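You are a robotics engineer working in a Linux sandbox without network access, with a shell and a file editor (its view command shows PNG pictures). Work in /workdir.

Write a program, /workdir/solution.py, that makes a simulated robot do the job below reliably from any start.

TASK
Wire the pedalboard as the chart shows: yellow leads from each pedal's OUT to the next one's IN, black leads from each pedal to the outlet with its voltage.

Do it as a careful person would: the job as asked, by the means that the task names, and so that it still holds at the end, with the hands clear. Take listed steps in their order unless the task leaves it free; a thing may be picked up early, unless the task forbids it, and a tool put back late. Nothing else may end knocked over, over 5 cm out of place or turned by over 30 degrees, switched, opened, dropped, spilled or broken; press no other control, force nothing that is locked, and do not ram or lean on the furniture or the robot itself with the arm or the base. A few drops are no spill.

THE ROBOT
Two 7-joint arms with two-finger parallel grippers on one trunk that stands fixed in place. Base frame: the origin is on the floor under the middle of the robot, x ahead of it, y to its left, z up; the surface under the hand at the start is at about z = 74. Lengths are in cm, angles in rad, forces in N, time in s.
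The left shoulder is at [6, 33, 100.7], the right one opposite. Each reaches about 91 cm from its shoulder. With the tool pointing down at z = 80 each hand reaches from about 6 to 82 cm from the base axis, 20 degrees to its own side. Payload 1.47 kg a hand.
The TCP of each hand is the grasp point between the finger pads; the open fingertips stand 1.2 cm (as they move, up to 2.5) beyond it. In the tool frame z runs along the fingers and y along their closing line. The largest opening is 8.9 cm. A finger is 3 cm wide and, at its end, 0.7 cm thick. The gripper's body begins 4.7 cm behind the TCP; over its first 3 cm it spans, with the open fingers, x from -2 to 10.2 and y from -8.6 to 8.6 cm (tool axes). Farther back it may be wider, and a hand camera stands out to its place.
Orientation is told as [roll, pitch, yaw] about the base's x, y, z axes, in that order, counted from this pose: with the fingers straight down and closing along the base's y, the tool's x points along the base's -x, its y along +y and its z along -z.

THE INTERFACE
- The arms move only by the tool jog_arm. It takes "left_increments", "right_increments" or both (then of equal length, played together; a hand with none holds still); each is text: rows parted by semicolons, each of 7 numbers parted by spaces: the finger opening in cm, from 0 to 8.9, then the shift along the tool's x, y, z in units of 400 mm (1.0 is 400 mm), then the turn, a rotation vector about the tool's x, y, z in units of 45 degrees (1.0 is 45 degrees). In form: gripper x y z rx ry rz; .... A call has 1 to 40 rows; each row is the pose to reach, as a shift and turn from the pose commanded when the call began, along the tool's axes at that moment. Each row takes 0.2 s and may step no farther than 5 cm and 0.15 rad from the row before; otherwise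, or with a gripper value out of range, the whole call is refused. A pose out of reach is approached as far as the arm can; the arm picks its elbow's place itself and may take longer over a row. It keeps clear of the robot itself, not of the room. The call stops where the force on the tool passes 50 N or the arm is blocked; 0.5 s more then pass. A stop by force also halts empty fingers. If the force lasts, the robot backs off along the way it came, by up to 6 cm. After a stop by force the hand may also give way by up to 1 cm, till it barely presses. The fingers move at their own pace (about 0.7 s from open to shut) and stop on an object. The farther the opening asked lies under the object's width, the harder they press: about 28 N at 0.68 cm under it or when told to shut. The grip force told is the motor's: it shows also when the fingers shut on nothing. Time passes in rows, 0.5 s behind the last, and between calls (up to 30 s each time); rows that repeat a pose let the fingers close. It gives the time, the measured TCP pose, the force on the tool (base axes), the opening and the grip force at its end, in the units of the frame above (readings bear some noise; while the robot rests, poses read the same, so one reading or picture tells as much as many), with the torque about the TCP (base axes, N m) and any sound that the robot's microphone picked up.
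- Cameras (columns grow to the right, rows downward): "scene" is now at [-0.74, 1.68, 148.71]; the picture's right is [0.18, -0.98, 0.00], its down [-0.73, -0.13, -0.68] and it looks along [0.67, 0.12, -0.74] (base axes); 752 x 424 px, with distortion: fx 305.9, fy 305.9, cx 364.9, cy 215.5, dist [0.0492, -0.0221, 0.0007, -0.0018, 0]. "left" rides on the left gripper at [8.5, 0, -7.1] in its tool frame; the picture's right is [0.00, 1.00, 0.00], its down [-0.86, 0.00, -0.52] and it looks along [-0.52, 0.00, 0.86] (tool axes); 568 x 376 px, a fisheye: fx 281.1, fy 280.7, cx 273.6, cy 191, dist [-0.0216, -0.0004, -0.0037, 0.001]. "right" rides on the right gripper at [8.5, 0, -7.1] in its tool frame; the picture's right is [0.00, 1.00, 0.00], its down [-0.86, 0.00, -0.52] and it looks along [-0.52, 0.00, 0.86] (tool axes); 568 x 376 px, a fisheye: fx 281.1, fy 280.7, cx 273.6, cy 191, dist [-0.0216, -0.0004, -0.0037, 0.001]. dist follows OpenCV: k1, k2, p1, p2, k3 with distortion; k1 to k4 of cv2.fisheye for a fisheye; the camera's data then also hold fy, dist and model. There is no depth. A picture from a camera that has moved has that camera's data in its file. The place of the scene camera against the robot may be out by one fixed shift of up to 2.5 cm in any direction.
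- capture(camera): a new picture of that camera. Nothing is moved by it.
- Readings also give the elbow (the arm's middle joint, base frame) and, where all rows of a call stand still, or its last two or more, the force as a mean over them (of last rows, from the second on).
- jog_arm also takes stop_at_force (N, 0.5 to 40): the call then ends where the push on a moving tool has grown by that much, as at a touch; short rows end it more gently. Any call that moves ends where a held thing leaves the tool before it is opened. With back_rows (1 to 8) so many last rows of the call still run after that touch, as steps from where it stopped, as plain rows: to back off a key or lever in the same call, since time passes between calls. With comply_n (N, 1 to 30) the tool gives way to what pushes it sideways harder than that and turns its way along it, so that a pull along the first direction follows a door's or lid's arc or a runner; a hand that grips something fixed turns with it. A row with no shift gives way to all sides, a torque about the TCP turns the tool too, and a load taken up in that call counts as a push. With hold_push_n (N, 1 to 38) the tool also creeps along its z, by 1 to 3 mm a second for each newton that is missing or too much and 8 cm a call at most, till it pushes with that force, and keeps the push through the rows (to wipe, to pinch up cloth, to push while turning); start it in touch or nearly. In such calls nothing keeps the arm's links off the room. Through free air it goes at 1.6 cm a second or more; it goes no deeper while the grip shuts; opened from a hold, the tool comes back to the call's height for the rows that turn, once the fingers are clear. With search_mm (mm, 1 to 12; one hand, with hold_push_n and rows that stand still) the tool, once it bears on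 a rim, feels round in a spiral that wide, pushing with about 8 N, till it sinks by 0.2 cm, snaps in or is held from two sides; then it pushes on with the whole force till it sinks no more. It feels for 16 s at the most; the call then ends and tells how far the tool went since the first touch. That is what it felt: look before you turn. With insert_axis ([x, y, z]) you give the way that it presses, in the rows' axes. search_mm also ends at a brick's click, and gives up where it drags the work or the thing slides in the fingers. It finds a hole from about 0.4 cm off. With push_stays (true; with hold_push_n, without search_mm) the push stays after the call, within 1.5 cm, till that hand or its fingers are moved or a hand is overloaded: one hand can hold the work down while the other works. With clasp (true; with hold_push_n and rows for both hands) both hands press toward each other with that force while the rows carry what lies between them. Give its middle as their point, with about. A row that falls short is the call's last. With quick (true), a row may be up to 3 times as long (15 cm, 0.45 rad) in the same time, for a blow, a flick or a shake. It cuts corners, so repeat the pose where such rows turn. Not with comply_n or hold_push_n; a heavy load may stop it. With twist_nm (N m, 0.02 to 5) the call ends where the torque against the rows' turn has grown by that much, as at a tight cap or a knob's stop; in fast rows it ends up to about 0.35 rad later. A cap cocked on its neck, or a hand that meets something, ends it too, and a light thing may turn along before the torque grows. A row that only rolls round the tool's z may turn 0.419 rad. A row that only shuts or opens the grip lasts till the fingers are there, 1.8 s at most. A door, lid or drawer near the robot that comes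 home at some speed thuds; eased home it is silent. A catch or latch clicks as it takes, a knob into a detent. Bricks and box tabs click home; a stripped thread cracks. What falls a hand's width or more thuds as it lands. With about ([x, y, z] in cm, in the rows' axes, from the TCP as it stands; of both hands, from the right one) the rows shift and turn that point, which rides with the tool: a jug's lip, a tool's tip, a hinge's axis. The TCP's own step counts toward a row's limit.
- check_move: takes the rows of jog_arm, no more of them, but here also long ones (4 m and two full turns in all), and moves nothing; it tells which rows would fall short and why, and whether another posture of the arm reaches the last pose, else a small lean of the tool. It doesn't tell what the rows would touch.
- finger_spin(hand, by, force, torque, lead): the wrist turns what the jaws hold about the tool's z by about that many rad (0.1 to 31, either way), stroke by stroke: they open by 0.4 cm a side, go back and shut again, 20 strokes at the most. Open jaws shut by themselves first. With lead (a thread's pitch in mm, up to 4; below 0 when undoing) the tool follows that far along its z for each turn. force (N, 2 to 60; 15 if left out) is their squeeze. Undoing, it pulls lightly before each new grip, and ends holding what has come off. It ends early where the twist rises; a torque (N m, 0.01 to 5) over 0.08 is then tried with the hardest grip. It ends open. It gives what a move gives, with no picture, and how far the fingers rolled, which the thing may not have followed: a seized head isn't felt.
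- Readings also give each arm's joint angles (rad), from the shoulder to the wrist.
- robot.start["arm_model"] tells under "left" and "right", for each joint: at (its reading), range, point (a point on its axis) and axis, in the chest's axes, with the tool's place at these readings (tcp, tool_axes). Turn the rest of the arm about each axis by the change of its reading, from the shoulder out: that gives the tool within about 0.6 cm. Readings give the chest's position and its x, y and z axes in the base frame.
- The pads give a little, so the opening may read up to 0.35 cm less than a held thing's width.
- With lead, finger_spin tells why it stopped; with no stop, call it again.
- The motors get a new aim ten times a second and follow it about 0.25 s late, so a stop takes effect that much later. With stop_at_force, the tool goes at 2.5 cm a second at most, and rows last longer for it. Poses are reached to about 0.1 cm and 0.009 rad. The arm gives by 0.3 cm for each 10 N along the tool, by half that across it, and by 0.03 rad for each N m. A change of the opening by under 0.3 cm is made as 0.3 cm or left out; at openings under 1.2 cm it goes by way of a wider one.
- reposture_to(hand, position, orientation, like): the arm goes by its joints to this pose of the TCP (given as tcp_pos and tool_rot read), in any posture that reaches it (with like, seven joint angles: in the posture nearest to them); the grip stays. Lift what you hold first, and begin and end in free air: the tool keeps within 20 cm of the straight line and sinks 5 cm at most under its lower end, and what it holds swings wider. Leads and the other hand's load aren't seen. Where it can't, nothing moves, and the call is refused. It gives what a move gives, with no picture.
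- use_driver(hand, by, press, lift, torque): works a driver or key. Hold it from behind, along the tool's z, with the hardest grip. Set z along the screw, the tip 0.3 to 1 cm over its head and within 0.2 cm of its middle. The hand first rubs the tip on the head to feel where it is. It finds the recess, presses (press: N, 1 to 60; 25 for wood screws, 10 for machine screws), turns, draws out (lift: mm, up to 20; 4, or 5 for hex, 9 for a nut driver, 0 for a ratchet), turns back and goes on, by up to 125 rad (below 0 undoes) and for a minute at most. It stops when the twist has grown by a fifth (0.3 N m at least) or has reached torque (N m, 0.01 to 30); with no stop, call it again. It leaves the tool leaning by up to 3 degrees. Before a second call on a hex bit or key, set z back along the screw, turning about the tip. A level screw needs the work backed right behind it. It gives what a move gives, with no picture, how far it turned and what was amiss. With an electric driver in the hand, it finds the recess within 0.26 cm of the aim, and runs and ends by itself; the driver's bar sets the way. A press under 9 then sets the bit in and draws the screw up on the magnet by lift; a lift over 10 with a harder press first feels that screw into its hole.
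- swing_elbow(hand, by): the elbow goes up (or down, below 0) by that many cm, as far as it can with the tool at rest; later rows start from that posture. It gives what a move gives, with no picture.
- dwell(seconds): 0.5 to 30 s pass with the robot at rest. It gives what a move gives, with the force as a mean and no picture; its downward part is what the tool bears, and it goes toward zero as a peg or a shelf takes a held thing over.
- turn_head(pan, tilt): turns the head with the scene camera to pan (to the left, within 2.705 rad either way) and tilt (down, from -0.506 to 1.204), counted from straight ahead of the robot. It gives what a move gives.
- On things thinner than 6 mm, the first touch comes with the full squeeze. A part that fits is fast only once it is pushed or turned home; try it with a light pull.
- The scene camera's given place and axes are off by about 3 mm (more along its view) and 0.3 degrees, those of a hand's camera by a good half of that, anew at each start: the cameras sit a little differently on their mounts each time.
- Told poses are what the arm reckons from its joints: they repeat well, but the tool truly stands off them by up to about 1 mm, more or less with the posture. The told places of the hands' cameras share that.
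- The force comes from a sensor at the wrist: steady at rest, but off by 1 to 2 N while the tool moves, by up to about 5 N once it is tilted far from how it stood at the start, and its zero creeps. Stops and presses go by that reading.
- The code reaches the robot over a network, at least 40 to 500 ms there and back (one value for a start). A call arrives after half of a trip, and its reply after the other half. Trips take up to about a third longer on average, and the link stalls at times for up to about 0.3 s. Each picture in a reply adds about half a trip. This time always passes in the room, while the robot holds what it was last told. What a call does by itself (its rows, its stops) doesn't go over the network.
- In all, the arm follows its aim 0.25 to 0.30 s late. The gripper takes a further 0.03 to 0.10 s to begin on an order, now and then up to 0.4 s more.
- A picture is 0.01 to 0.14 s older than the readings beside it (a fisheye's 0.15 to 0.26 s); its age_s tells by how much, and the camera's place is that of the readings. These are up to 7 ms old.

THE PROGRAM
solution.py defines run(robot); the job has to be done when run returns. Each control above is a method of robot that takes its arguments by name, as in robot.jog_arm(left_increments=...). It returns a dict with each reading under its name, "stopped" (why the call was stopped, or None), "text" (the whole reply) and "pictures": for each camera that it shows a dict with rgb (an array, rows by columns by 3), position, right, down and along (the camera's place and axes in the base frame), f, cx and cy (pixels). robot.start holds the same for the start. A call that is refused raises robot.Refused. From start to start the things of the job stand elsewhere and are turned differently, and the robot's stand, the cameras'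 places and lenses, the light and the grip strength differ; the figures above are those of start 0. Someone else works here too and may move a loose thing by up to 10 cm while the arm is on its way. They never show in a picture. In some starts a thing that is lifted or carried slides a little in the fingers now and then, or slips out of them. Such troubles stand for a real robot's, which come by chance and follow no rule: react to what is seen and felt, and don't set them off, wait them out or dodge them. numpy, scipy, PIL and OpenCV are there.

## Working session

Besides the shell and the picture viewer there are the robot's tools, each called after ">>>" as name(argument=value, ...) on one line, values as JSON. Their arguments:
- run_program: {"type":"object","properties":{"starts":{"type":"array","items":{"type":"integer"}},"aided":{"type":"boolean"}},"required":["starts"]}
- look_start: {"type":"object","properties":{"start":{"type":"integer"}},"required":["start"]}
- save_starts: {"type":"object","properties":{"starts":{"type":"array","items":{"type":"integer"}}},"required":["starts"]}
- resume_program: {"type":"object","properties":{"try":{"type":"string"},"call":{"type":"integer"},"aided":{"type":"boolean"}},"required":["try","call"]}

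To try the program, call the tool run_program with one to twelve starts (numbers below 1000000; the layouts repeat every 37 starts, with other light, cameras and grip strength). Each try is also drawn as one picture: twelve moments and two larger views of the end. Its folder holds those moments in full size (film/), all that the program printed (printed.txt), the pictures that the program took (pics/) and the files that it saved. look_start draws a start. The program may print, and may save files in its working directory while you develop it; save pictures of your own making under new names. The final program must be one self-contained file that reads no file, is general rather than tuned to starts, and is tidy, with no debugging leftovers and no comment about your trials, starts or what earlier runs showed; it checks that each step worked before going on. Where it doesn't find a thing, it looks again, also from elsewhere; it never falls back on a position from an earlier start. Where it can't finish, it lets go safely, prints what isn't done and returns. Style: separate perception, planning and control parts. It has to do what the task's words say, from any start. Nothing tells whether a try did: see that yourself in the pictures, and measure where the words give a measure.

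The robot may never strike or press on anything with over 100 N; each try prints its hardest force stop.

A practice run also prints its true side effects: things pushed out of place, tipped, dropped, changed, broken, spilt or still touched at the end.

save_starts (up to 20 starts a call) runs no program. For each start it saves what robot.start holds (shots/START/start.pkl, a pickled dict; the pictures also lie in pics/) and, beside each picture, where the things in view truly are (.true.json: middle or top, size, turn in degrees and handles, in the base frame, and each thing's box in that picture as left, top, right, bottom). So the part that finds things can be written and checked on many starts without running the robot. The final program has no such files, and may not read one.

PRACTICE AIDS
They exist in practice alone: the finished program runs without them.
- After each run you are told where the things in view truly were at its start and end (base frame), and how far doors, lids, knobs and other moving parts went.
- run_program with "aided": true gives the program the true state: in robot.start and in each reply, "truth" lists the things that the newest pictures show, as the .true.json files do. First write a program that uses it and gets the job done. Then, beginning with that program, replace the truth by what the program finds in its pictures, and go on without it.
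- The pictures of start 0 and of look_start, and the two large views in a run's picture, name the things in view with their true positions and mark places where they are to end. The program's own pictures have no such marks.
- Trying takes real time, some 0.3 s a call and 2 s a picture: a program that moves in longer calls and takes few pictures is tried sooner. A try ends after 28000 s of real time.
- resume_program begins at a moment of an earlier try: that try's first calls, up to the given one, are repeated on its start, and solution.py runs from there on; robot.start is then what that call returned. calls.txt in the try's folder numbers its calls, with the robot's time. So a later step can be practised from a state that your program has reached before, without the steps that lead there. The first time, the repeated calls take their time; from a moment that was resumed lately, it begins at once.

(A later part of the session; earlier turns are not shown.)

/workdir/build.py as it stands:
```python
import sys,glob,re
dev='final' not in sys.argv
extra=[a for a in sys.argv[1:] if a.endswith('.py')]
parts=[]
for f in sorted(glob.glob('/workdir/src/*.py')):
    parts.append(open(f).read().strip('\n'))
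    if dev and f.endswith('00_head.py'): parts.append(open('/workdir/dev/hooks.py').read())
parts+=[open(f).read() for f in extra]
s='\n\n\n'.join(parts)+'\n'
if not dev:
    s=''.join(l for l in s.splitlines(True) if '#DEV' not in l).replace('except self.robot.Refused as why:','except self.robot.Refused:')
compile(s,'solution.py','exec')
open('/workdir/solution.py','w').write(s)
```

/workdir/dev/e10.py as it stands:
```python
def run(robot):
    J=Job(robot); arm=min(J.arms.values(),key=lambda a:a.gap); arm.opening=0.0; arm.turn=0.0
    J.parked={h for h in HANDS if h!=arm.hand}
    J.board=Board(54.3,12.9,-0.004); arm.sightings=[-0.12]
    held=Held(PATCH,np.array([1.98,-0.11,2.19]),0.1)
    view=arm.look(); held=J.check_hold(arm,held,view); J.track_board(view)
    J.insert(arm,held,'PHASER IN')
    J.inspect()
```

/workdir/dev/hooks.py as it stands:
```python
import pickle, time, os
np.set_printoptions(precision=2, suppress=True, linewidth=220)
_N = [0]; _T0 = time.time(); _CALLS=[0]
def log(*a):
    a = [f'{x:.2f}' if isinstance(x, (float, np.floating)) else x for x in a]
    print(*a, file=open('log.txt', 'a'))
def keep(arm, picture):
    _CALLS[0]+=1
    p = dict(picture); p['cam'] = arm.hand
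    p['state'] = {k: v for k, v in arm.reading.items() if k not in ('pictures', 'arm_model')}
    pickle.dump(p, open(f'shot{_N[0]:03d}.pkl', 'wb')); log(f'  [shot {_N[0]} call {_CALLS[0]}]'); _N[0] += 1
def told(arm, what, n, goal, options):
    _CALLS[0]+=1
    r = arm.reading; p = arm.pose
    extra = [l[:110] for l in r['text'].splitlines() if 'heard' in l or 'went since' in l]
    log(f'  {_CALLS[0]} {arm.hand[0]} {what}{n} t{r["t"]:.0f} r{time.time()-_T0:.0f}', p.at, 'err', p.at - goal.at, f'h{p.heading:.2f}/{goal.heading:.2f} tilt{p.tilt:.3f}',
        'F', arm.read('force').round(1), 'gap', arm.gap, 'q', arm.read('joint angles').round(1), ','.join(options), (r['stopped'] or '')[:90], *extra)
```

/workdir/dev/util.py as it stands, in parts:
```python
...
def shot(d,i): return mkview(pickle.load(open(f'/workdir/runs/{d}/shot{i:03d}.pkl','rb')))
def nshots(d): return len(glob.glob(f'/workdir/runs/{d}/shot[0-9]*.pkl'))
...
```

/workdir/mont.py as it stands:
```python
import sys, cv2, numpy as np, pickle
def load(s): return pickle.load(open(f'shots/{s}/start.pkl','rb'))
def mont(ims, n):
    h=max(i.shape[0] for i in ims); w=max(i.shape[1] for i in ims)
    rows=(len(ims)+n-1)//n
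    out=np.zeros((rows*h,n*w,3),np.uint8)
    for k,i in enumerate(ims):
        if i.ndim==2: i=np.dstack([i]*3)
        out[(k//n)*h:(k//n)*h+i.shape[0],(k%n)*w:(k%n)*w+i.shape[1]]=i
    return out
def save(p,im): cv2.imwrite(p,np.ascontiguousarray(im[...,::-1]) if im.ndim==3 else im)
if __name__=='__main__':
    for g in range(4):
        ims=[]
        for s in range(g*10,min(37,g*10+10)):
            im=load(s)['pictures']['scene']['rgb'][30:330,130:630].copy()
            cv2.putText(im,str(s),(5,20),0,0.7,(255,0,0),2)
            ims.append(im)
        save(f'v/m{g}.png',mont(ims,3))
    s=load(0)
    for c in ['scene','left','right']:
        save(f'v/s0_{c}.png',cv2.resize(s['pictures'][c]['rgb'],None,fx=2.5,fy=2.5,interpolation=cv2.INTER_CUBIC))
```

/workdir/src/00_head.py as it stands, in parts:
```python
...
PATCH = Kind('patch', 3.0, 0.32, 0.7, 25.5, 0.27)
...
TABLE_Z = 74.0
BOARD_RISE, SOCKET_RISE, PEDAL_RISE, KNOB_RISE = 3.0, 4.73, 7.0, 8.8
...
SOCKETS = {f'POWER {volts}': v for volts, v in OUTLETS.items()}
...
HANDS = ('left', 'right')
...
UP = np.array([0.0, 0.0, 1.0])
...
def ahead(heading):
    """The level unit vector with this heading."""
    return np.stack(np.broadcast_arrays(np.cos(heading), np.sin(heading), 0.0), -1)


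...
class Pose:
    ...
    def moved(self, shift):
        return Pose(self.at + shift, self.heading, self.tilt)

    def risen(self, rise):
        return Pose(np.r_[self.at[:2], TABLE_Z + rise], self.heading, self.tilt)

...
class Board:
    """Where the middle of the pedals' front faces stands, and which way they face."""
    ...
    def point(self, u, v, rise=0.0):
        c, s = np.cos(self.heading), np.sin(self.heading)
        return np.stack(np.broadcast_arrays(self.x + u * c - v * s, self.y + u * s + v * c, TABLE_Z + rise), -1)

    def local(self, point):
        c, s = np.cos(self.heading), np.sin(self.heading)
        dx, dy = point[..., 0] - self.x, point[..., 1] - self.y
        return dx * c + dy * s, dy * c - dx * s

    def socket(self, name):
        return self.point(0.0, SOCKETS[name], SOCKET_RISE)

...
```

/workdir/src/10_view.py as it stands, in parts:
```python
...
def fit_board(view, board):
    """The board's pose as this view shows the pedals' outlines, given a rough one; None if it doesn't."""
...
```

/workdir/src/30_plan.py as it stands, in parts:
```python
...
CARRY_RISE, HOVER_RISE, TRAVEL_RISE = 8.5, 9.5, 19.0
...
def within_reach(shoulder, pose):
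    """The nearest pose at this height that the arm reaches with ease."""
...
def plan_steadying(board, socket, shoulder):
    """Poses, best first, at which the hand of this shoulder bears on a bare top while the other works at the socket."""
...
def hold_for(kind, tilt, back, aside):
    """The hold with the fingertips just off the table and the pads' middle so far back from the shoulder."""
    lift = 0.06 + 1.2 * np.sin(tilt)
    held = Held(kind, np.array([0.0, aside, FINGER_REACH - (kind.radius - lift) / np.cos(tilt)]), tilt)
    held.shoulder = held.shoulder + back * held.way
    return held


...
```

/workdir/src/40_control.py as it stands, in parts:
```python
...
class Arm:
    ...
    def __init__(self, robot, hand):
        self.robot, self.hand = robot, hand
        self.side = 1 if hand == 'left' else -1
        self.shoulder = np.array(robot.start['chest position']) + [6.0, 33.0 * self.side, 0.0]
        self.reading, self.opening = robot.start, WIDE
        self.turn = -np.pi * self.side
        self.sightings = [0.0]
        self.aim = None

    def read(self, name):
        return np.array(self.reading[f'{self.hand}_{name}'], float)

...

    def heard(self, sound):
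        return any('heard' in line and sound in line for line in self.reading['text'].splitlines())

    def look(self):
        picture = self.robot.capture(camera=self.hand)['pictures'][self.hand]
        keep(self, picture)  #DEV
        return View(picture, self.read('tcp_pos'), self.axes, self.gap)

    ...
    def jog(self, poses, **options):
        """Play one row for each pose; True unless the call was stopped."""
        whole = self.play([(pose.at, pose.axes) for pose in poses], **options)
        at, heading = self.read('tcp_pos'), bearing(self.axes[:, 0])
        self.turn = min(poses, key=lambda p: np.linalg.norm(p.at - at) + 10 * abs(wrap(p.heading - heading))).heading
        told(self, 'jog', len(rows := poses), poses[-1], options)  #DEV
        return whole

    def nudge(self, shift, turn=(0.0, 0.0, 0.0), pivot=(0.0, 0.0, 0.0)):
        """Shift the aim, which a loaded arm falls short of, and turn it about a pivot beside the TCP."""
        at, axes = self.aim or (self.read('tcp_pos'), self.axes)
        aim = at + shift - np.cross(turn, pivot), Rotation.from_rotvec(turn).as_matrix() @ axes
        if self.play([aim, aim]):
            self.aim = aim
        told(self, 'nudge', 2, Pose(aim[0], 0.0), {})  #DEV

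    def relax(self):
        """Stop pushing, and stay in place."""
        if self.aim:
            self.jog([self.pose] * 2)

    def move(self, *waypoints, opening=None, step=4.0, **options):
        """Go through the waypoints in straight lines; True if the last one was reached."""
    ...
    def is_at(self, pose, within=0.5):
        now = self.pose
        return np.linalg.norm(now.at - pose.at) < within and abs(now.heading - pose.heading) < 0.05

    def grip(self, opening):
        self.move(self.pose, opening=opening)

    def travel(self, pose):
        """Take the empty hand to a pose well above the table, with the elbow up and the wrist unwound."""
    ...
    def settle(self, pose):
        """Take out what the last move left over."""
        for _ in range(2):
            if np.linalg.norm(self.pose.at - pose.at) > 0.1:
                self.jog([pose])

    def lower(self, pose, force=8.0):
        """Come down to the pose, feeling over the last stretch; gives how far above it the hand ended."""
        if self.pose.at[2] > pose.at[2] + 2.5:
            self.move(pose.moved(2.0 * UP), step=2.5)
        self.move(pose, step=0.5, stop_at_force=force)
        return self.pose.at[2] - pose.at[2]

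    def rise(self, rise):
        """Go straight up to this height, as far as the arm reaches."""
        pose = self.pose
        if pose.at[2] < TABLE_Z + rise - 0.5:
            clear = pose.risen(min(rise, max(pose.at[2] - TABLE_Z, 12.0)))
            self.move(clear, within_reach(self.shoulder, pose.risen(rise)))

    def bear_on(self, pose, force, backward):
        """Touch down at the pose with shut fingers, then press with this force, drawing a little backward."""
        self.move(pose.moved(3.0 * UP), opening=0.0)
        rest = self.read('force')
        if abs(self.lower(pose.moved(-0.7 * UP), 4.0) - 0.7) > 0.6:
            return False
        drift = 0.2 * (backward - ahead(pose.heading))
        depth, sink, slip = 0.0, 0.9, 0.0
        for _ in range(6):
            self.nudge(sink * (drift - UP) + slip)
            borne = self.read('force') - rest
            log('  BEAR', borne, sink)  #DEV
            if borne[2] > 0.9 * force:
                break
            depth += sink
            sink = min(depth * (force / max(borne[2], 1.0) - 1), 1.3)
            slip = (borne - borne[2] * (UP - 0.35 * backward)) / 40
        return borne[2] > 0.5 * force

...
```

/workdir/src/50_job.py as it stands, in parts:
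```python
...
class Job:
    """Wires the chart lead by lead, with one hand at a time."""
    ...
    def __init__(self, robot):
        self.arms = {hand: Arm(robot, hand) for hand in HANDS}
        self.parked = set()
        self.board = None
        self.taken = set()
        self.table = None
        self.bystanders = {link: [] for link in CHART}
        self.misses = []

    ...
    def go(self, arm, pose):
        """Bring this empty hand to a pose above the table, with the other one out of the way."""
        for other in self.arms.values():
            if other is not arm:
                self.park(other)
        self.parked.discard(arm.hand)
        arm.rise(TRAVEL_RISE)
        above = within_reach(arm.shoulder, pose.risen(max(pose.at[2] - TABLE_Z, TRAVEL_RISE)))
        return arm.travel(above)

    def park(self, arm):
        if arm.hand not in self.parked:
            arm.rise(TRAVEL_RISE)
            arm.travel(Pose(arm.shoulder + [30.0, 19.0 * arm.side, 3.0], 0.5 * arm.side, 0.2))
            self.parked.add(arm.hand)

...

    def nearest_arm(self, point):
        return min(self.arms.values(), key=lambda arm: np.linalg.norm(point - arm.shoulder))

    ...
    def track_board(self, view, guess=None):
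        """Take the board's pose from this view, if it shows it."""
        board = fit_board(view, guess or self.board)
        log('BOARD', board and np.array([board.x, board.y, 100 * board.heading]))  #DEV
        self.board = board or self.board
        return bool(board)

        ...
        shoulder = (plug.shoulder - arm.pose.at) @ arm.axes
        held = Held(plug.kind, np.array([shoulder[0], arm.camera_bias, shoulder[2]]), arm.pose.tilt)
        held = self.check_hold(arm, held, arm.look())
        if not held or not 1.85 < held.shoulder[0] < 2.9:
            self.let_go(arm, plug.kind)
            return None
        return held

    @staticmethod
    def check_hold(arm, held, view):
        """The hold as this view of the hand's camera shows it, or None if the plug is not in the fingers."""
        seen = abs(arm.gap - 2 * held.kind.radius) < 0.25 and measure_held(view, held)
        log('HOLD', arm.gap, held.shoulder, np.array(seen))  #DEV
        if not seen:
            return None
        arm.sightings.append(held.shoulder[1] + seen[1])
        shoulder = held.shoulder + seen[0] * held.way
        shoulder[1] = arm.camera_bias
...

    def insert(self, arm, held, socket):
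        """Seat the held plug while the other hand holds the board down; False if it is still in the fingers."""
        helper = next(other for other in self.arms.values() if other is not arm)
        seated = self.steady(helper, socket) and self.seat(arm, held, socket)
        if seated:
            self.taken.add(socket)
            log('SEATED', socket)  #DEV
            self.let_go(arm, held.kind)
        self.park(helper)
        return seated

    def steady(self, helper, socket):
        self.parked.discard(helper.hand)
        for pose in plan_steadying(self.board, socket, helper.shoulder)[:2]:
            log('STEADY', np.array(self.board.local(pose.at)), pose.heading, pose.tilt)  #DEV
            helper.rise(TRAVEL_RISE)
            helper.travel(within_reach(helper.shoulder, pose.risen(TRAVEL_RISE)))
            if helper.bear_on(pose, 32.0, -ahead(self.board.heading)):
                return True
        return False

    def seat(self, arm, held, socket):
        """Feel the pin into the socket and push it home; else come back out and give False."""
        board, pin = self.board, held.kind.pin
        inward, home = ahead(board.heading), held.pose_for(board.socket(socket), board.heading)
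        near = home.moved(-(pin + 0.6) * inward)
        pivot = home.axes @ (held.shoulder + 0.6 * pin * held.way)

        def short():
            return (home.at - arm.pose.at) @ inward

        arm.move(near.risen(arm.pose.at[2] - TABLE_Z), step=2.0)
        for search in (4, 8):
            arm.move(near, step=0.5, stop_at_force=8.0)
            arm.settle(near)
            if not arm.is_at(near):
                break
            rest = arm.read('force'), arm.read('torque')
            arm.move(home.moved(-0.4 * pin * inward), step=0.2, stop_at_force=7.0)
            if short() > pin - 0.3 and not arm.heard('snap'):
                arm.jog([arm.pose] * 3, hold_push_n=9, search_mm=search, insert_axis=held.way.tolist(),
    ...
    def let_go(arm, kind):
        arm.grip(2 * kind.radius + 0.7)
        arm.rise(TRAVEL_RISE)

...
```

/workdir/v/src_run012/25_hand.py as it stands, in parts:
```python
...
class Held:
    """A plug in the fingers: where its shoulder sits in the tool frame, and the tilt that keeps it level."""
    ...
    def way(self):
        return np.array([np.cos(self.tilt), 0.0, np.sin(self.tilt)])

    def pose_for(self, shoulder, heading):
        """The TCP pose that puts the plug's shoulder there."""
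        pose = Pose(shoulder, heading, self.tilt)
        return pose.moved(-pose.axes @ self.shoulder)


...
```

```bash
cd /workdir && cat runs/016_start26/log.txt; cat runs/016_start26/calls.txt | tail -35 | cut -c1-250
```

```text
  [shot 0 call 1]
HOLD 1.41 [ 1.98 -0.11  2.19] [ 0.03 -0.01]
BOARD [54.18 13.08 -0.3 ]
STEADY [ 4.72 -2.19] 0.69 0.10
  2 r travel0 t51 r88 [58.93 10.73 93.01] err [ 0.03 -0.14  0.01] h0.69/0.69 tilt0.099 F [-0.1  0.2  0.4] gap 8.88 q [ 0.7  0.7  0.   1.1 -0.   1.2  0. ]  
  3 r jog2 t53 r91 [58.86 11.09 86.55] err [-0.04  0.22 -0.06] h0.69/0.69 tilt0.098 F [-0.2 -0.3 -0.2] gap 0.00 q [ 0.7  0.8  0.   1.2 -0.   1.   0. ]  
  4 r jog1 t54 r93 [58.88 10.87 85.05] err [-0.02 -0.    0.14] h0.70/0.69 tilt0.101 F [-0.2  0.   0.1] gap 0.00 q [ 0.7  0.8  0.   1.2 -0.   1.  -0. ]  
  5 r jog5 t56 r97 [58.94 10.86 83.45] err [ 0.04 -0.01  0.54] h0.69/0.69 tilt0.100 F [0.2 0.1 0.9] gap 0.00 q [ 0.7  0.8  0.   1.3 -0.   1.   0. ] stop_at_force stopped in row 5 (right hand): the force on the tool changed by as much as was asked; the 
  6 r nudge2 t57 r99 [58.92 10.83 83.47] err [0.3  0.08 0.92] h0.69/0.00 tilt0.115 F [3.  1.3 8.5] gap 0.00 q [ 0.7  0.8  0.   1.3 -0.   0.9  0. ]  
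  BEAR [3.2 1.6 8.7] 0.90
  7 r nudge2 t58 r101 [58.9  10.81 83.48] err [0.73 0.19 2.23] h0.69/0.00 tilt0.126 F [ 3.3  0.  22.7] gap 0.00 q [ 0.7  0.8  0.   1.3 -0.   0.9  0. ]  
  BEAR [ 3.5  0.3 22.9] 1.30
  8 r nudge2 t59 r103 [58.88 10.82 83.5 ] err [1.14 0.3  3.12] h0.69/0.00 tilt0.136 F [ 5.1 -2.  31.7] gap 0.00 q [ 0.7  0.8  0.   1.3 -0.   0.9  0. ]  
  BEAR [ 5.3 -1.7 31.9] 0.87
  9 l jog1 t60 r105 [48.41 28.27 84.42] err [ 0.    0.09 -0.07] h-0.00/-0.00 tilt0.099 F [ 0.5 -0.2 -0.7] gap 1.41 q [ 0.5 -0.  -0.3  2.5 -0.   0.6  0.1]  
  10 l jog8 t62 r112 [48.37 28.13 80.74] err [-0.04 -0.05  0.03] h-0.00/-0.00 tilt0.099 F [ 0.5 -0.3 -0.2] gap 1.41 q [ 0.5  0.1 -0.3  2.5  0.   0.5  0.1] stop_at_force 
  11 l jog13 t65 r121 [50.25 28.19 80.71] err [-0.56  0.02 -0.  ] h-0.00/-0.00 tilt0.098 F [-0.3 -0.3  0.4] gap 1.41 q [ 0.4  0.2 -0.3  2.4  0.1  0.5  0. ] stop_at_force stopped in row 13 (left hand): the force on the tool changed by as much as was asked; the 
  PUSH 1.76 [-0.8  0.   0.6] [ 0.01 -0.02 -0.01] 1.41
  12 l nudge2 t66 r124 [50.44 28.2  80.71] err [-0.26  0.01 -0.01] h-0.01/0.00 tilt0.098 F [-5.4 -0.1  2. ] gap 1.41 q [ 0.4  0.2 -0.3  2.4  0.1  0.5  0. ]  
  PUSH 1.57 [-5.9  0.2  2.2] [ 0.   -0.03 -0.01] 1.41
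  13 l nudge2 t67 r127 [50.78 28.18 80.73] err [-0.37 -0.01 -0.02] h-0.01/0.00 tilt0.096 F [-6.1 -0.3  1.7] gap 1.41 q [ 0.4  0.2 -0.3  2.4  0.1  0.5  0. ]  
  PUSH 1.23 [-6.6  0.   1.9] [ 0.04 -0.02  0.  ] 1.41
  14 l nudge2 t68 r129 [50.94 28.21 80.72] err [-0.65  0.02 -0.06] h-0.01/0.00 tilt0.093 F [-14.6  -0.1   5.5] gap 1.41 q [ 0.4  0.2 -0.3  2.4  0.1  0.5  0. ]  
  PUSH 1.07 [-15.1   0.2   5.7] [-0.02 -0.09 -0.01] 1.41
  15 l nudge2 t69 r132 [51.04 28.2  80.63] err [-1.    0.   -0.23] h-0.01/0.00 tilt0.085 F [-19.2   0.1   6.5] gap 1.41 q [ 0.4  0.2 -0.3  2.4  0.1  0.5  0. ]  
  PUSH 0.97 [-19.7   0.4   6.7] [-0.04  0.14  0.03] 1.41
  16 l nudge2 t70 r135 [51.55 28.24 80.6 ] err [-0.95  0.05 -0.39] h-0.01/0.00 tilt0.077 F [-15.8   0.    2.3] gap 1.36 q [ 0.4  0.2 -0.3  2.4  0.1  0.5  0. ]  
  PUSH 0.46 [-16.3   0.3   2.5] [0.01 0.15 0.03] 1.36
  17 l nudge2 t71 r138 [52.05 28.29 80.64] err [-0.91  0.1  -0.42] h-0.00/0.00 tilt0.067 F [-15.3   1.7   0.7] gap 1.36 q [ 0.4  0.2 -0.3  2.3  0.1  0.6  0. ]  
  PUSH -0.04 [-15.8   2.    0.9] [-0.04  0.07 -0.11] 1.36
  18 l nudge2 t72 r142 [52.56 28.35 80.61] err [-0.86  0.11 -0.47] h-0.01/0.00 tilt0.067 F [-14.2   1.2  -0.1] gap 1.36 q [ 0.4  0.2 -0.3  2.3  0.1  0.6  0. ]  
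  PUSH -0.55 [-14.7   1.5   0.1] [-0.06  0.1  -0.17] 1.36
  19 l nudge2 t73 r145 [53.   28.42 80.63] err [-0.87  0.13 -0.47] h-0.02/0.00 tilt0.066 F [-14.2   0.7  -0.6] gap 1.36 q [ 0.4  0.2 -0.3  2.3  0.1  0.6 -0. ]  
  PUSH -0.99 [-14.7   1.   -0.4] [-0.03  0.07 -0.12] 1.36
  20 l jog2 t74 r147 [53.01 28.42 80.63] err [0.01 0.   0.  ] h-0.02/-0.02 tilt0.066 F [ 1.4 -0.7 -3.3] gap 1.36 q [ 0.4  0.2 -0.3  2.3  0.1  0.6 -0. ]  
INSERT PHASER IN False off [ 1.    0.25 -0.08] tilt -0.03 yaw -0.02
  21 l jog16 t78 r166 [48.99 28.04 80.71] err [ 0.68 -0.39  0.08] h-0.01/-0.02 tilt0.087 F [ 15.   -8.3 -10.4] gap 1.45 q [ 0.4  0.1 -0.3  2.5  0.1  0.5  0.1]  
  22 l jog3 t79 r172 [48.23 28.05 80.75] err [-0.07  0.01  0.04] h-0.00/-0.01 tilt0.087 F [13.7 -8.  -9.1] gap 1.45 q [ 0.4  0.1 -0.3  2.5  0.   0.5  0.1]  
  23 l jog1 t80 r174 [48.22 28.06 80.74] err [-0.19 -0.12  0.03] h-0.01/-0.00 tilt0.095 F [ 8.3 -9.7 -4.9] gap 1.47 q [ 0.4  0.1 -0.3  2.5  0.   0.5  0.1] stop_at_force 
  24 l jog1 t81 r176 [48.21 28.04 80.73] err [-0.2  -0.14  0.02] h-0.01/-0.00 tilt0.096 F [  4.9 -11.9  -3.4] gap 1.47 q [ 0.4  0.1 -0.3  2.5  0.   0.5  0.1]  
  25 l jog1 t82 r178 [48.22 28.04 80.74] err [-0.19 -0.14  0.03] h-0.01/-0.00 tilt0.094 F [ -0.8 -14.7  -0.8] gap 1.47 q [ 0.4  0.1 -0.3  2.5  0.   0.5  0.1]  
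  26 l jog13 t83 r181 [48.22 28.05 80.74] err [-2.59 -0.12  0.03] h0.00/-0.00 tilt0.091 F [-0.9 -1.4 -0.5] gap 1.45 q [ 0.4  0.1 -0.3  2.5  0.1  0.5  0.1] stop_at_force stopped in row 3 (left hand): the force on the tool changed by as much as was asked; the c
  27 l jog3 t100 r225 [48.33 27.97 80.67] err [ 0.11 -0.08 -0.07] h-0.00/0.00 tilt0.080 F [-9.9  2.9  3.4] gap 1.45 q [ 0.4  0.1 -0.3  2.5 -0.   0.5  0.2] hold_push_n,search_mm,insert_axis,about  the left tool went since the first touch: [0.09, -0.1, -0.05]
  PUSH 3.67 [-9.1 17.6  4.2] [ 0.02  0.14 -0.75] 1.45
  28 l nudge2 t101 r228 [48.38 27.99 80.67] err [-0.41 -0.39 -0.09] h-0.03/0.00 tilt0.068 F [-17.3  -3.1   4.4] gap 1.51 q [ 0.4  0.1 -0.3  2.5 -0.   0.5  0.1]  
  PUSH 3.62 [-16.5  11.6   5.2] [ 0.    0.1  -0.45] 1.51
  29 l jog2 t102 r230 [48.39 28.04 80.69] err [0.01 0.05 0.02] h-0.03/-0.03 tilt0.072 F [-11.1   4.8   3.5] gap 1.51 q [ 0.4  0.1 -0.3  2.5  0.   0.5  0.1]  
INSERT PHASER IN False off [-3.62 -0.13 -0.02] tilt -0.03 yaw -0.02
  30 l jog5 t104 r238 [47.41 27.76 84.81] err [ 0.52 -0.28  0.12] h-0.05/-0.03 tilt0.082 F [ 0.5 -0.3 -0.2] gap 0.00 q [ 0.4 -0.  -0.3  2.5 -0.   0.6  0.1]  stopped in row 5 (left hand): the held thing left the tool; the commanded pose is now the 
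22 36.1 s jog_arm
23 37.4 s jog_arm
24 37.5 s capture
25 46.2 s jog_arm
26 47.4 s jog_arm
27 47.5 s capture
28 50.8 s reposture_to
29 53.1 s jog_arm
30 54.0 s jog_arm
31 55.7 s jog_arm
32 56.7 s jog_arm
33 57.8 s jog_arm
34 58.8 s jog_arm
35 59.6 s jog_arm
36 61.9 s jog_arm
37 65.1 s jog_arm
38 66.1 s jog_arm
39 67.1 s jog_arm
40 68.2 s jog_arm
41 69.2 s jog_arm
42 70.2 s jog_arm
43 71.2 s jog_arm
44 72.3 s jog_arm
45 73.3 s jog_arm
46 74.3 s jog_arm
47 78.2 s jog_arm
48 79.4 s jog_arm
49 80.2 s jog_arm
50 81.1 s jog_arm
51 81.9 s jog_arm
52 83.1 s jog_arm
53 100.3 s jog_arm
54 101.3 s jog_arm
55 102.4 s jog_arm
56 104.3 s jog_arm
```

View /workdir/runs/016_start26/film.png

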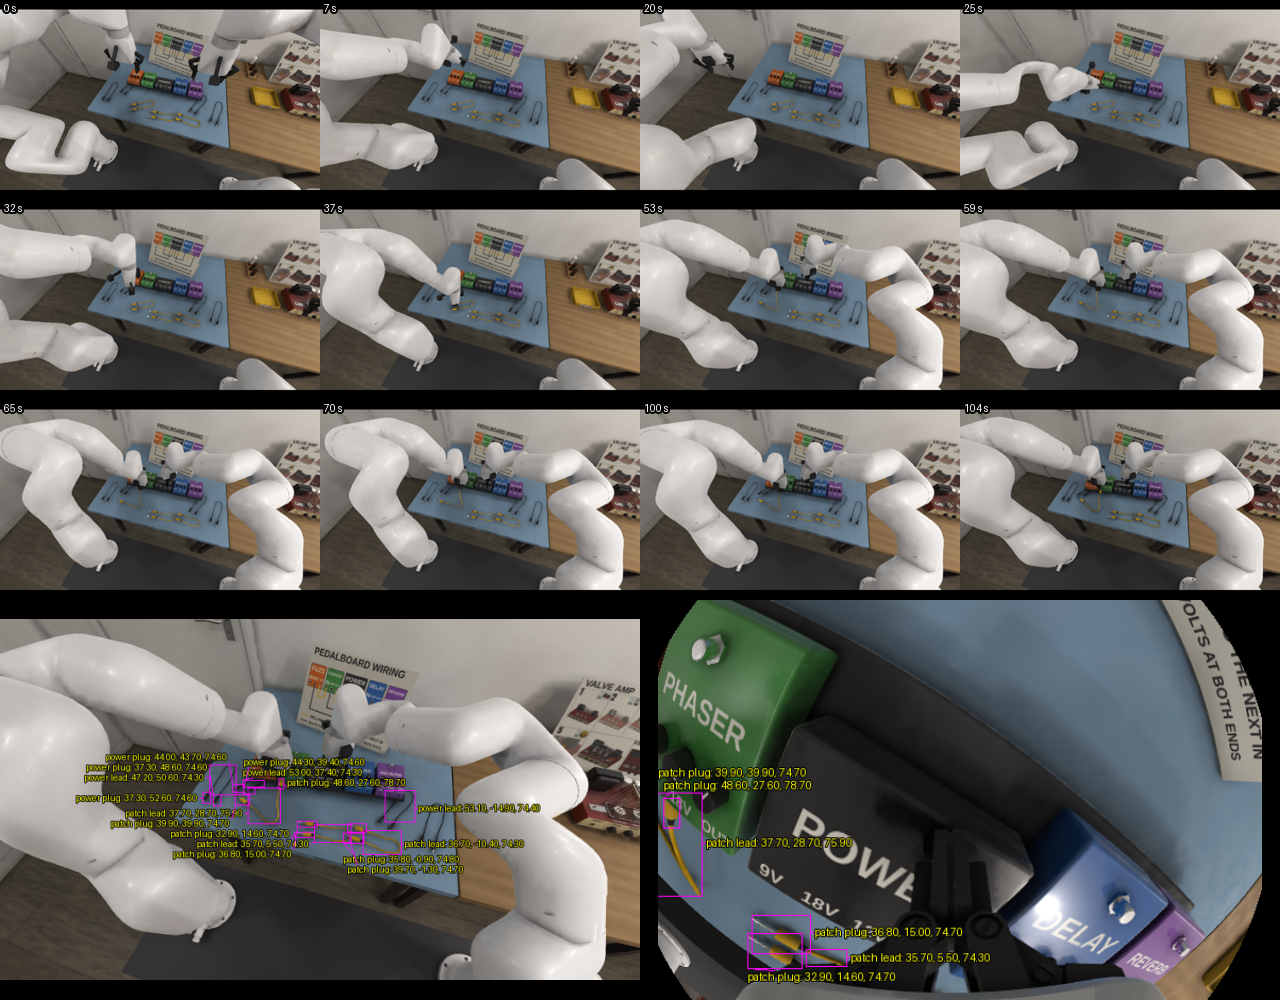

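```bash
cd /workdir && ls runs/016_start26 runs/016_start26/film; cat runs/016_start26/printed.txt | tail -5; cat dev/util.py
```

```text
runs/016_start26:
calls.txt
film
film.png
log.txt
pics
printed.txt
shot000.pkl
solution.py

runs/016_start26/film:
00_0s.png
01_7s.png
02_20s.png
03_25s.png
04_32s.png
05_37s.png
06_53s.png
07_59s.png
08_65s.png
09_70s.png
10_100s.png
11_104s.png
    return self._answer()
           ~~~~~~~~~~~~^^
Refused: row 1 steps farther than a row can; nothing moved
import sys,pickle,glob,json,time,types
sys.path.insert(0,'/workdir')
from mont import mont,save
for f in sorted(glob.glob('/workdir/src/*.py')): exec(compile(open(f).read(),f,'exec'))
np.set_printoptions(precision=2,suppress=True,linewidth=200)
def mkview(p):
    st=p['state']; h=p['cam']
    return View(p,np.array(st[h+'_tcp_pos']),tool_axes(st[h+'_tool_rot']),st[h+'_finger_gap'])
def shots(d): return pickle.load(open(f'/workdir/runs/{d}/shots.pkl','rb'))
def truth(s):
    th={}
    for c in ['scene','left','right']:
        for t in json.load(open(f'/workdir/shots/{s%37}/pics/000_{c}.true.json'))['things']: th[(t['name'],tuple(t['centre']))]=t
    return list(th.values())
def show(m,layers=False):
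    im=m.rgb.copy(); im[~m.seen]*=0.4
    if layers: im=np.dstack([np.maximum(m.yellow,m.metal),np.maximum(np.maximum(m.yellow,m.metal),0.15*m.top),np.maximum(m.black,m.metal)])*255
    return np.ascontiguousarray(im.astype(np.uint8))
def pt(m,p): return tuple(int(round(v)) for v in m.cells(np.asarray(p))[::-1])
def drawplug(im,m,p,col=(255,0,0)):
    s=ahead(p.heading+np.pi/2)*(p.kind.radius+0.3)
    cv2.polylines(im,[np.array([pt(m,q) for q in (p.along(-2.6)+s,p.shoulder+s,p.along(p.kind.pin+0.5),p.shoulder-s,p.along(-2.6)-s)])],True,col,1)
def up(im): return np.ascontiguousarray(im[::-1,::-1])
def shot(d,i): return mkview(pickle.load(open(f'/workdir/runs/{d}/shot{i:03d}.pkl','rb')))
def nshots(d): return len(glob.glob(f'/workdir/runs/{d}/shot[0-9]*.pkl'))
def allshots(d): return [shot(d,i) for i in range(nshots(d))]
def tilt_of(v): return np.arcsin(v.axes[2,0])
```

```bash
cd /workdir && cat > dev/e11.py <<'E'
def run(robot):
    J=Job(robot); L,R=J.arms['left'],J.arms['right']
    J.board=Board(54.18,13.08,-0.003)
    for a in (L,R):
        v=a.look(); b=fit_board(v,J.board); log(a.hand,b,a.read('tcp_pos'),a.read('force'),a.read('torque'))
    held=Held(PATCH,np.array([2.01,-0.11,2.19]),0.1)
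E
python build.py dev/e11.py
```

```text
(no output)
```

>>> resume_program(try="016_start26", call=45)

```text
start 26: the program ran to its end; ended at 74 s after 2 calls; force stops 0; side effects: pb patch0 b is still touched; picture: runs/017_start26/film.png
truly, at the start (base frame, cm): patch lead middle [41.3, 21.3, 74.3]; patch plug middle [34.8, 28.4, 74.7], turned 11.0 degrees; patch plug middle [38.3, 30.4, 74.7], turned -6.0 degrees; patch lead middle [35.7, 5.5, 74.3]; patch plug middle [32.9, 14.6, 74.7], turned -13.0 degrees; patch plug middle [36.8, 15.0, 74.7], turned -73.0 degrees; patch lead middle [36.7, -10.4, 74.3]; patch plug middle [35.8, -0.9, 74.8], turned -55.0 degrees; patch plug middle [39.7, -1.3, 74.7], turned -19.0 degrees; power lead middle [47.2, 50.6, 74.3]; power plug middle [37.3, 48.6, 74.6], turned 72.0 degrees; power plug middle [37.3, 52.6, 74.6], turned -26.0 degrees; power lead middle [56.2, 38.3, 74.3]; power plug middle [46.2, 39.2, 74.6], turned 56.0 degrees; power plug middle [47.3, 43.1, 74.6], turned -48.0 degrees; power lead middle [53.2, -14.7, 74.2]
truly, at the end (base frame, cm): patch lead middle [42.5, 28.7, 75.9]; patch plug middle [38.7, 40.1, 74.7], turned -174.0 degrees; patch plug middle [54.6, 28.4, 78.7], turned 93.0 degrees; patch lead middle [35.7, 5.5, 74.3]; patch plug middle [32.9, 14.6, 74.7], turned -13.0 degrees; patch plug middle [36.8, 15.0, 74.7], turned -73.0 degrees; patch lead middle [36.7, -10.4, 74.3]; patch plug middle [35.8, -0.9, 74.8], turned -55.0 degrees; patch plug middle [39.7, -1.3, 74.7], turned -19.0 degrees; power lead middle [47.2, 50.6, 74.3]; power plug middle [37.3, 48.6, 74.6], turned 72.0 degrees; power plug middle [37.3, 52.6, 74.6], turned -26.0 degrees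; power lead middle [56.2, 38.3, 74.3]; power plug middle [46.2, 39.2, 74.6], turned 52.0 degrees; power plug middle [47.3, 43.1, 74.6], turned -56.0 degrees; power lead middle [53.2, -14.7, 74.2]
```

```bash
cd /workdir && cat runs/017_start26/log.txt; cat > dev/t_s.py <<'E'
from dev.util import *
d=sys.argv[1]; idx=[int(i) for i in sys.argv[2:]] or range(nshots(d))
save('v/a.png',mont([shot(d,i).rgb.astype(np.uint8) for i in idx],2))
E
python -m dev.t_s 017_start26
```

```text
  [shot 0 call 1]
left Board(x=np.float64(55.264712538500376), y=np.float64(13.270679555256287), heading=np.float64(-0.03490761427004543)) [52.98 28.41 80.61] [-14.2   0.7  -0.6] [ 0.04  0.45 -0.05]
  [shot 1 call 2]
right Board(x=np.float64(55.375703418808094), y=np.float64(13.379131520210718), heading=np.float64(-0.04002003629951111)) [58.92 10.82 83.49] [0.1 0.  0.3] [0.01 0.02 0.  ]
```

View /workdir/v/a.png

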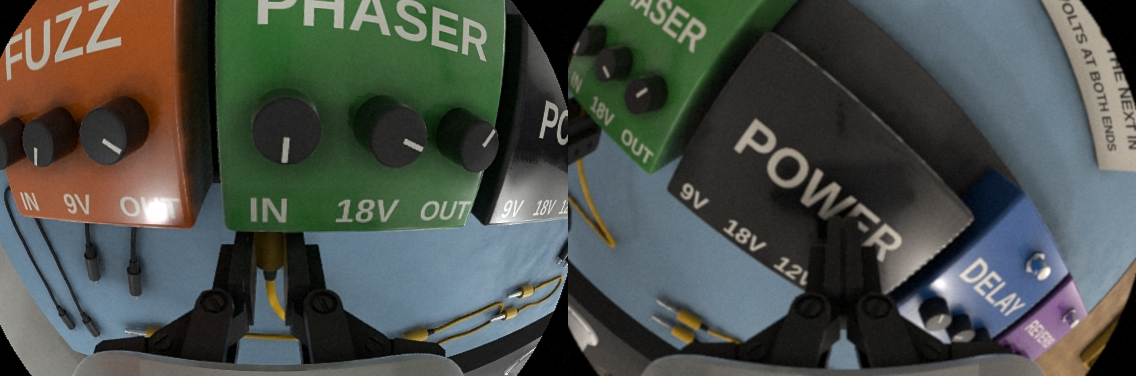

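```bash
cd /workdir && python - <<'E'
import re
p='src/40_control.py'; s=open(p).read()
s=s.replace("""        self.sightings = [0.0]
        self.aim = None
""","""        self.sightings = [0.0]
        self.aim, self.heard = None, ''
""")
s=s.replace('''    def heard(self, sound):
        return any('heard' in line and sound in line for line in self.reading['text'].splitlines())

''','')
s=s.replace("""        self.aim = None
        return not self.reading['stopped']
""","""        self.aim = None
        self.heard += ' '.join(line for line in self.reading['text'].splitlines() if 'heard' in line)
        return not self.reading['stopped']
""")
s=s.replace("""            self.jog([self.pose] * 2)
""","""            self.jog([self.pose.moved(share * (self.aim[0] - self.pose.at)) for share in (0.5, 0.0, 0.0)])
""")
i=s.index("    def bear_on(")
s=s[:i]+'''    def touch_down(self, pose):
        """Set the shut fingers down at this pose; True if something bears them there."""
        self.move(pose.moved(3.0 * UP), opening=0.0)
        return abs(self.lower(pose.moved(-0.7 * UP), 4.0) - 0.7) < 0.6

    def press_down(self, force, backward):
        """Press on what the fingers rest on, drawing a little backward, until relaxed."""
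        rest, drift = self.read('force'), 0.2 * (backward - ahead(self.pose.heading))
        depth, sink, slip = 0.0, 1.4, 0.0
        for _ in range(4):
            self.nudge(sink * (drift - UP) + slip)
            borne = self.read('force') - rest
            log('  BEAR', borne, sink)  #DEV
            if borne[2] > 0.9 * force:
                return
            depth += sink
            sink = min(depth * (force / max(borne[2], 1.0) - 1), 1.4)
            slip = (borne - borne[2] * (UP - 0.35 * backward)) / 40

    def push_home(self, home, way, pivot):
        """Push the entered plug on in small steps, giving way to side loads, until it snaps in or goes no farther."""
        rest = self.read('force'), self.read('torque')
        for _ in range(16):
            force, torque = self.read('force') - rest[0], self.read('torque') - rest[1]
            push, short = -force @ way, (home - self.pose.at) @ way
            couple = torque - np.cross(pivot / 100, force)
            log('  PUSH', short, force, couple, self.gap, 'other', np.array(self.reading[('left' if self.side < 0 else 'right') + '_force']))  #DEV
            if 'snap' in self.heard or short < -0.6 or push > 32.0:
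                break
            self.nudge(0.45 * way + (force + push * way) / 60, 0.04 * (couple - (couple @ way) * way), pivot)
        self.relax()
'''
open(p,'w').write(s)

p='src/50_job.py'; s=open(p).read()
i=s.index("    def insert("); j=s.index("    @staticmethod\n    def let_go")
s=s[:i]+'''    def insert(self, arm, held, socket):
        """Seat the held plug while the other hand holds the board down; False if it is still in the fingers."""
        helper = self.other(arm)
        entered = self.steady(helper, socket) and self.enter(arm, held, socket)
        if entered:
            self.taken.add(socket)
            self.seat(arm, helper, held, socket)
            self.let_go(arm, held.kind)
        self.park(helper)
        return entered

    def steady(self, helper, socket):
        self.parked.discard(helper.hand)
        for pose in plan_steadying(self.board, socket, helper.shoulder)[:2]:
            log('STEADY', np.array(self.board.local(pose.at)), pose.heading, pose.tilt)  #DEV
            helper.rise(TRAVEL_RISE)
            helper.travel(within_reach(helper.shoulder, pose.risen(TRAVEL_RISE)))
            if helper.touch_down(pose):
                return True
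        return False

    def enter(self, arm, held, socket):
        """Feel the pin into the socket's mouth; else come away and give False."""
        board, pin = self.board, held.kind.pin
        inward, home = ahead(board.heading), held.pose_for(board.socket(socket), board.heading)
        near, arm.heard = home.moved(-(pin + 0.6) * inward), ''

        def entered():
            log('  ENTER', (home.at - arm.pose.at) @ inward, arm.pose.at - home.at)  #DEV
            return (home.at - arm.pose.at) @ inward < pin - 0.3

        arm.move(near.risen(arm.pose.at[2] - TABLE_Z), step=2.0)
        for search in (4, 8):
            arm.move(near, step=0.5, stop_at_force=8.0)
            if not arm.is_at(near):
                break
            arm.settle(near)
            arm.move(home.moved(-0.4 * pin * inward), step=0.2, stop_at_force=7.0)
            if not entered():
                arm.jog([arm.pose] * 3, hold_push_n=9, search_mm=search, insert_axis=held.way.tolist(),
                        about=(held.shoulder + pin * held.way).tolist())
            if entered():
                return True
            arm.move(arm.pose.moved(-1.0 * inward), step=0.5)
        arm.move(arm.pose.moved(-1.0 * inward), arm.pose.moved(-1.0 * inward + 4.0 * UP), step=1.5)
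        return False

    def seat(self, arm, helper, held, socket):
        """Push the entered plug until it snaps in, with a fresh look and a fresh grip after each push in vain."""
        for force in (32.0, 40.0, 40.0):
            inward, home = ahead(self.board.heading), held.pose_for(self.board.socket(socket), self.board.heading)
            if 'snap' not in arm.heard:
                helper.press_down(force, -inward)
                arm.push_home(home.at, inward, home.axes @ (held.shoulder + 0.6 * held.kind.pin * held.way))
                helper.relax()
            log('INSERT', socket, arm.heard, 'off', arm.pose.at - home.at, 'tilt', arm.pose.tilt - held.tilt, 'yaw', arm.pose.heading - home.heading)  #DEV
            if 'snap' in arm.heard:
                self.fast.add(socket)
                return
            arm.grip(2 * held.kind.radius + 0.7)
            self.track_board(arm.look())
            held = hold_for(held.kind, held.tilt, 2.05, arm.camera_bias)
            arm.move(held.pose_for(self.board.point(-1.0, SOCKETS[socket], SOCKET_RISE), self.board.heading))
            arm.grip(0.0)
            if arm.gap < held.kind.radius:
                self.taken.discard(socket)
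                return

'''+s[j:]
s=s.replace("""        self.taken = set()
""","""        self.taken, self.fast = set(), set()
""")
s=s.replace("""        for other in self.arms.values():
            if other is not arm:
                self.park(other)
""","""        self.park(self.other(arm))
""")
s=s.replace("""    def nearest_arm(self""","""    def other(self, arm):
        return self.arms[HANDS[1 - HANDS.index(arm.hand)]]

    def nearest_arm(self""")
open(p,'w').write(s)
p='dev/hooks.py'; s=open(p).read()
s=s.replace("""    _CALLS[0]+=1
    r = arm.reading""","""    _CALLS[0]+=1
    if time.time()-_T0>_CAP: raise SystemError('dev cap')
    r = arm.reading""").replace("_CALLS=[0]","_CALLS=[0]; _CAP=4500")
open(p,'w').write(s)
E
python build.py dev/e10.py
```

```text
(no output)
```

>>> resume_program(try="012_start26", call=26)

```text
start 26: the program ran to its end; ended at 96 s after 36 calls; force stops 0; side effects: none; picture: runs/018_start26/film.png
truly, at the start (base frame, cm): patch lead middle [41.3, 21.3, 74.3]; patch plug middle [34.8, 28.4, 74.7], turned 11.0 degrees; patch plug middle [38.3, 30.4, 74.7], turned -6.0 degrees; patch lead middle [35.7, 5.5, 74.3]; patch plug middle [32.9, 14.6, 74.7], turned -13.0 degrees; patch plug middle [36.8, 15.0, 74.7], turned -73.0 degrees; patch lead middle [36.7, -10.4, 74.3]; patch plug middle [35.8, -0.9, 74.8], turned -55.0 degrees; patch plug middle [39.7, -1.3, 74.7], turned -19.0 degrees; power lead middle [47.2, 50.6, 74.3]; power plug middle [37.3, 48.6, 74.6], turned 72.0 degrees; power plug middle [37.3, 52.6, 74.6], turned -26.0 degrees; power lead middle [56.2, 38.3, 74.3]; power plug middle [46.2, 39.2, 74.6], turned 56.0 degrees; power plug middle [47.3, 43.1, 74.6], turned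 -48.0 degrees; power lead middle [53.2, -14.7, 74.2]
truly, at the end (base frame, cm): patch lead middle [41.8, 28.6, 75.8]; patch plug middle [38.6, 40.1, 74.7], turned -177.0 degrees; patch plug middle [53.9, 28.2, 78.7], turned 98.0 degrees; patch lead middle [35.7, 5.5, 74.3]; patch plug middle [32.9, 14.6, 74.7], turned -13.0 degrees; patch plug middle [36.8, 15.0, 74.7], turned -73.0 degrees; patch lead middle [36.7, -10.4, 74.3]; patch plug middle [35.8, -0.9, 74.8], turned -55.0 degrees; patch plug middle [39.7, -1.3, 74.7], turned -19.0 degrees; power lead middle [47.2, 50.6, 74.3]; power plug middle [37.3, 48.6, 74.6], turned 72.0 degrees; power plug middle [37.3, 52.6, 74.6], turned -26.0 degrees; power lead middle [56.2, 38.3, 74.3]; power plug middle [46.2, 39.2, 74.6], turned 56.0 degrees; power plug middle [47.3, 43.1, 74.6], turned -48.0 degrees; power lead middle [53.2, -14.7, 74.2]
```

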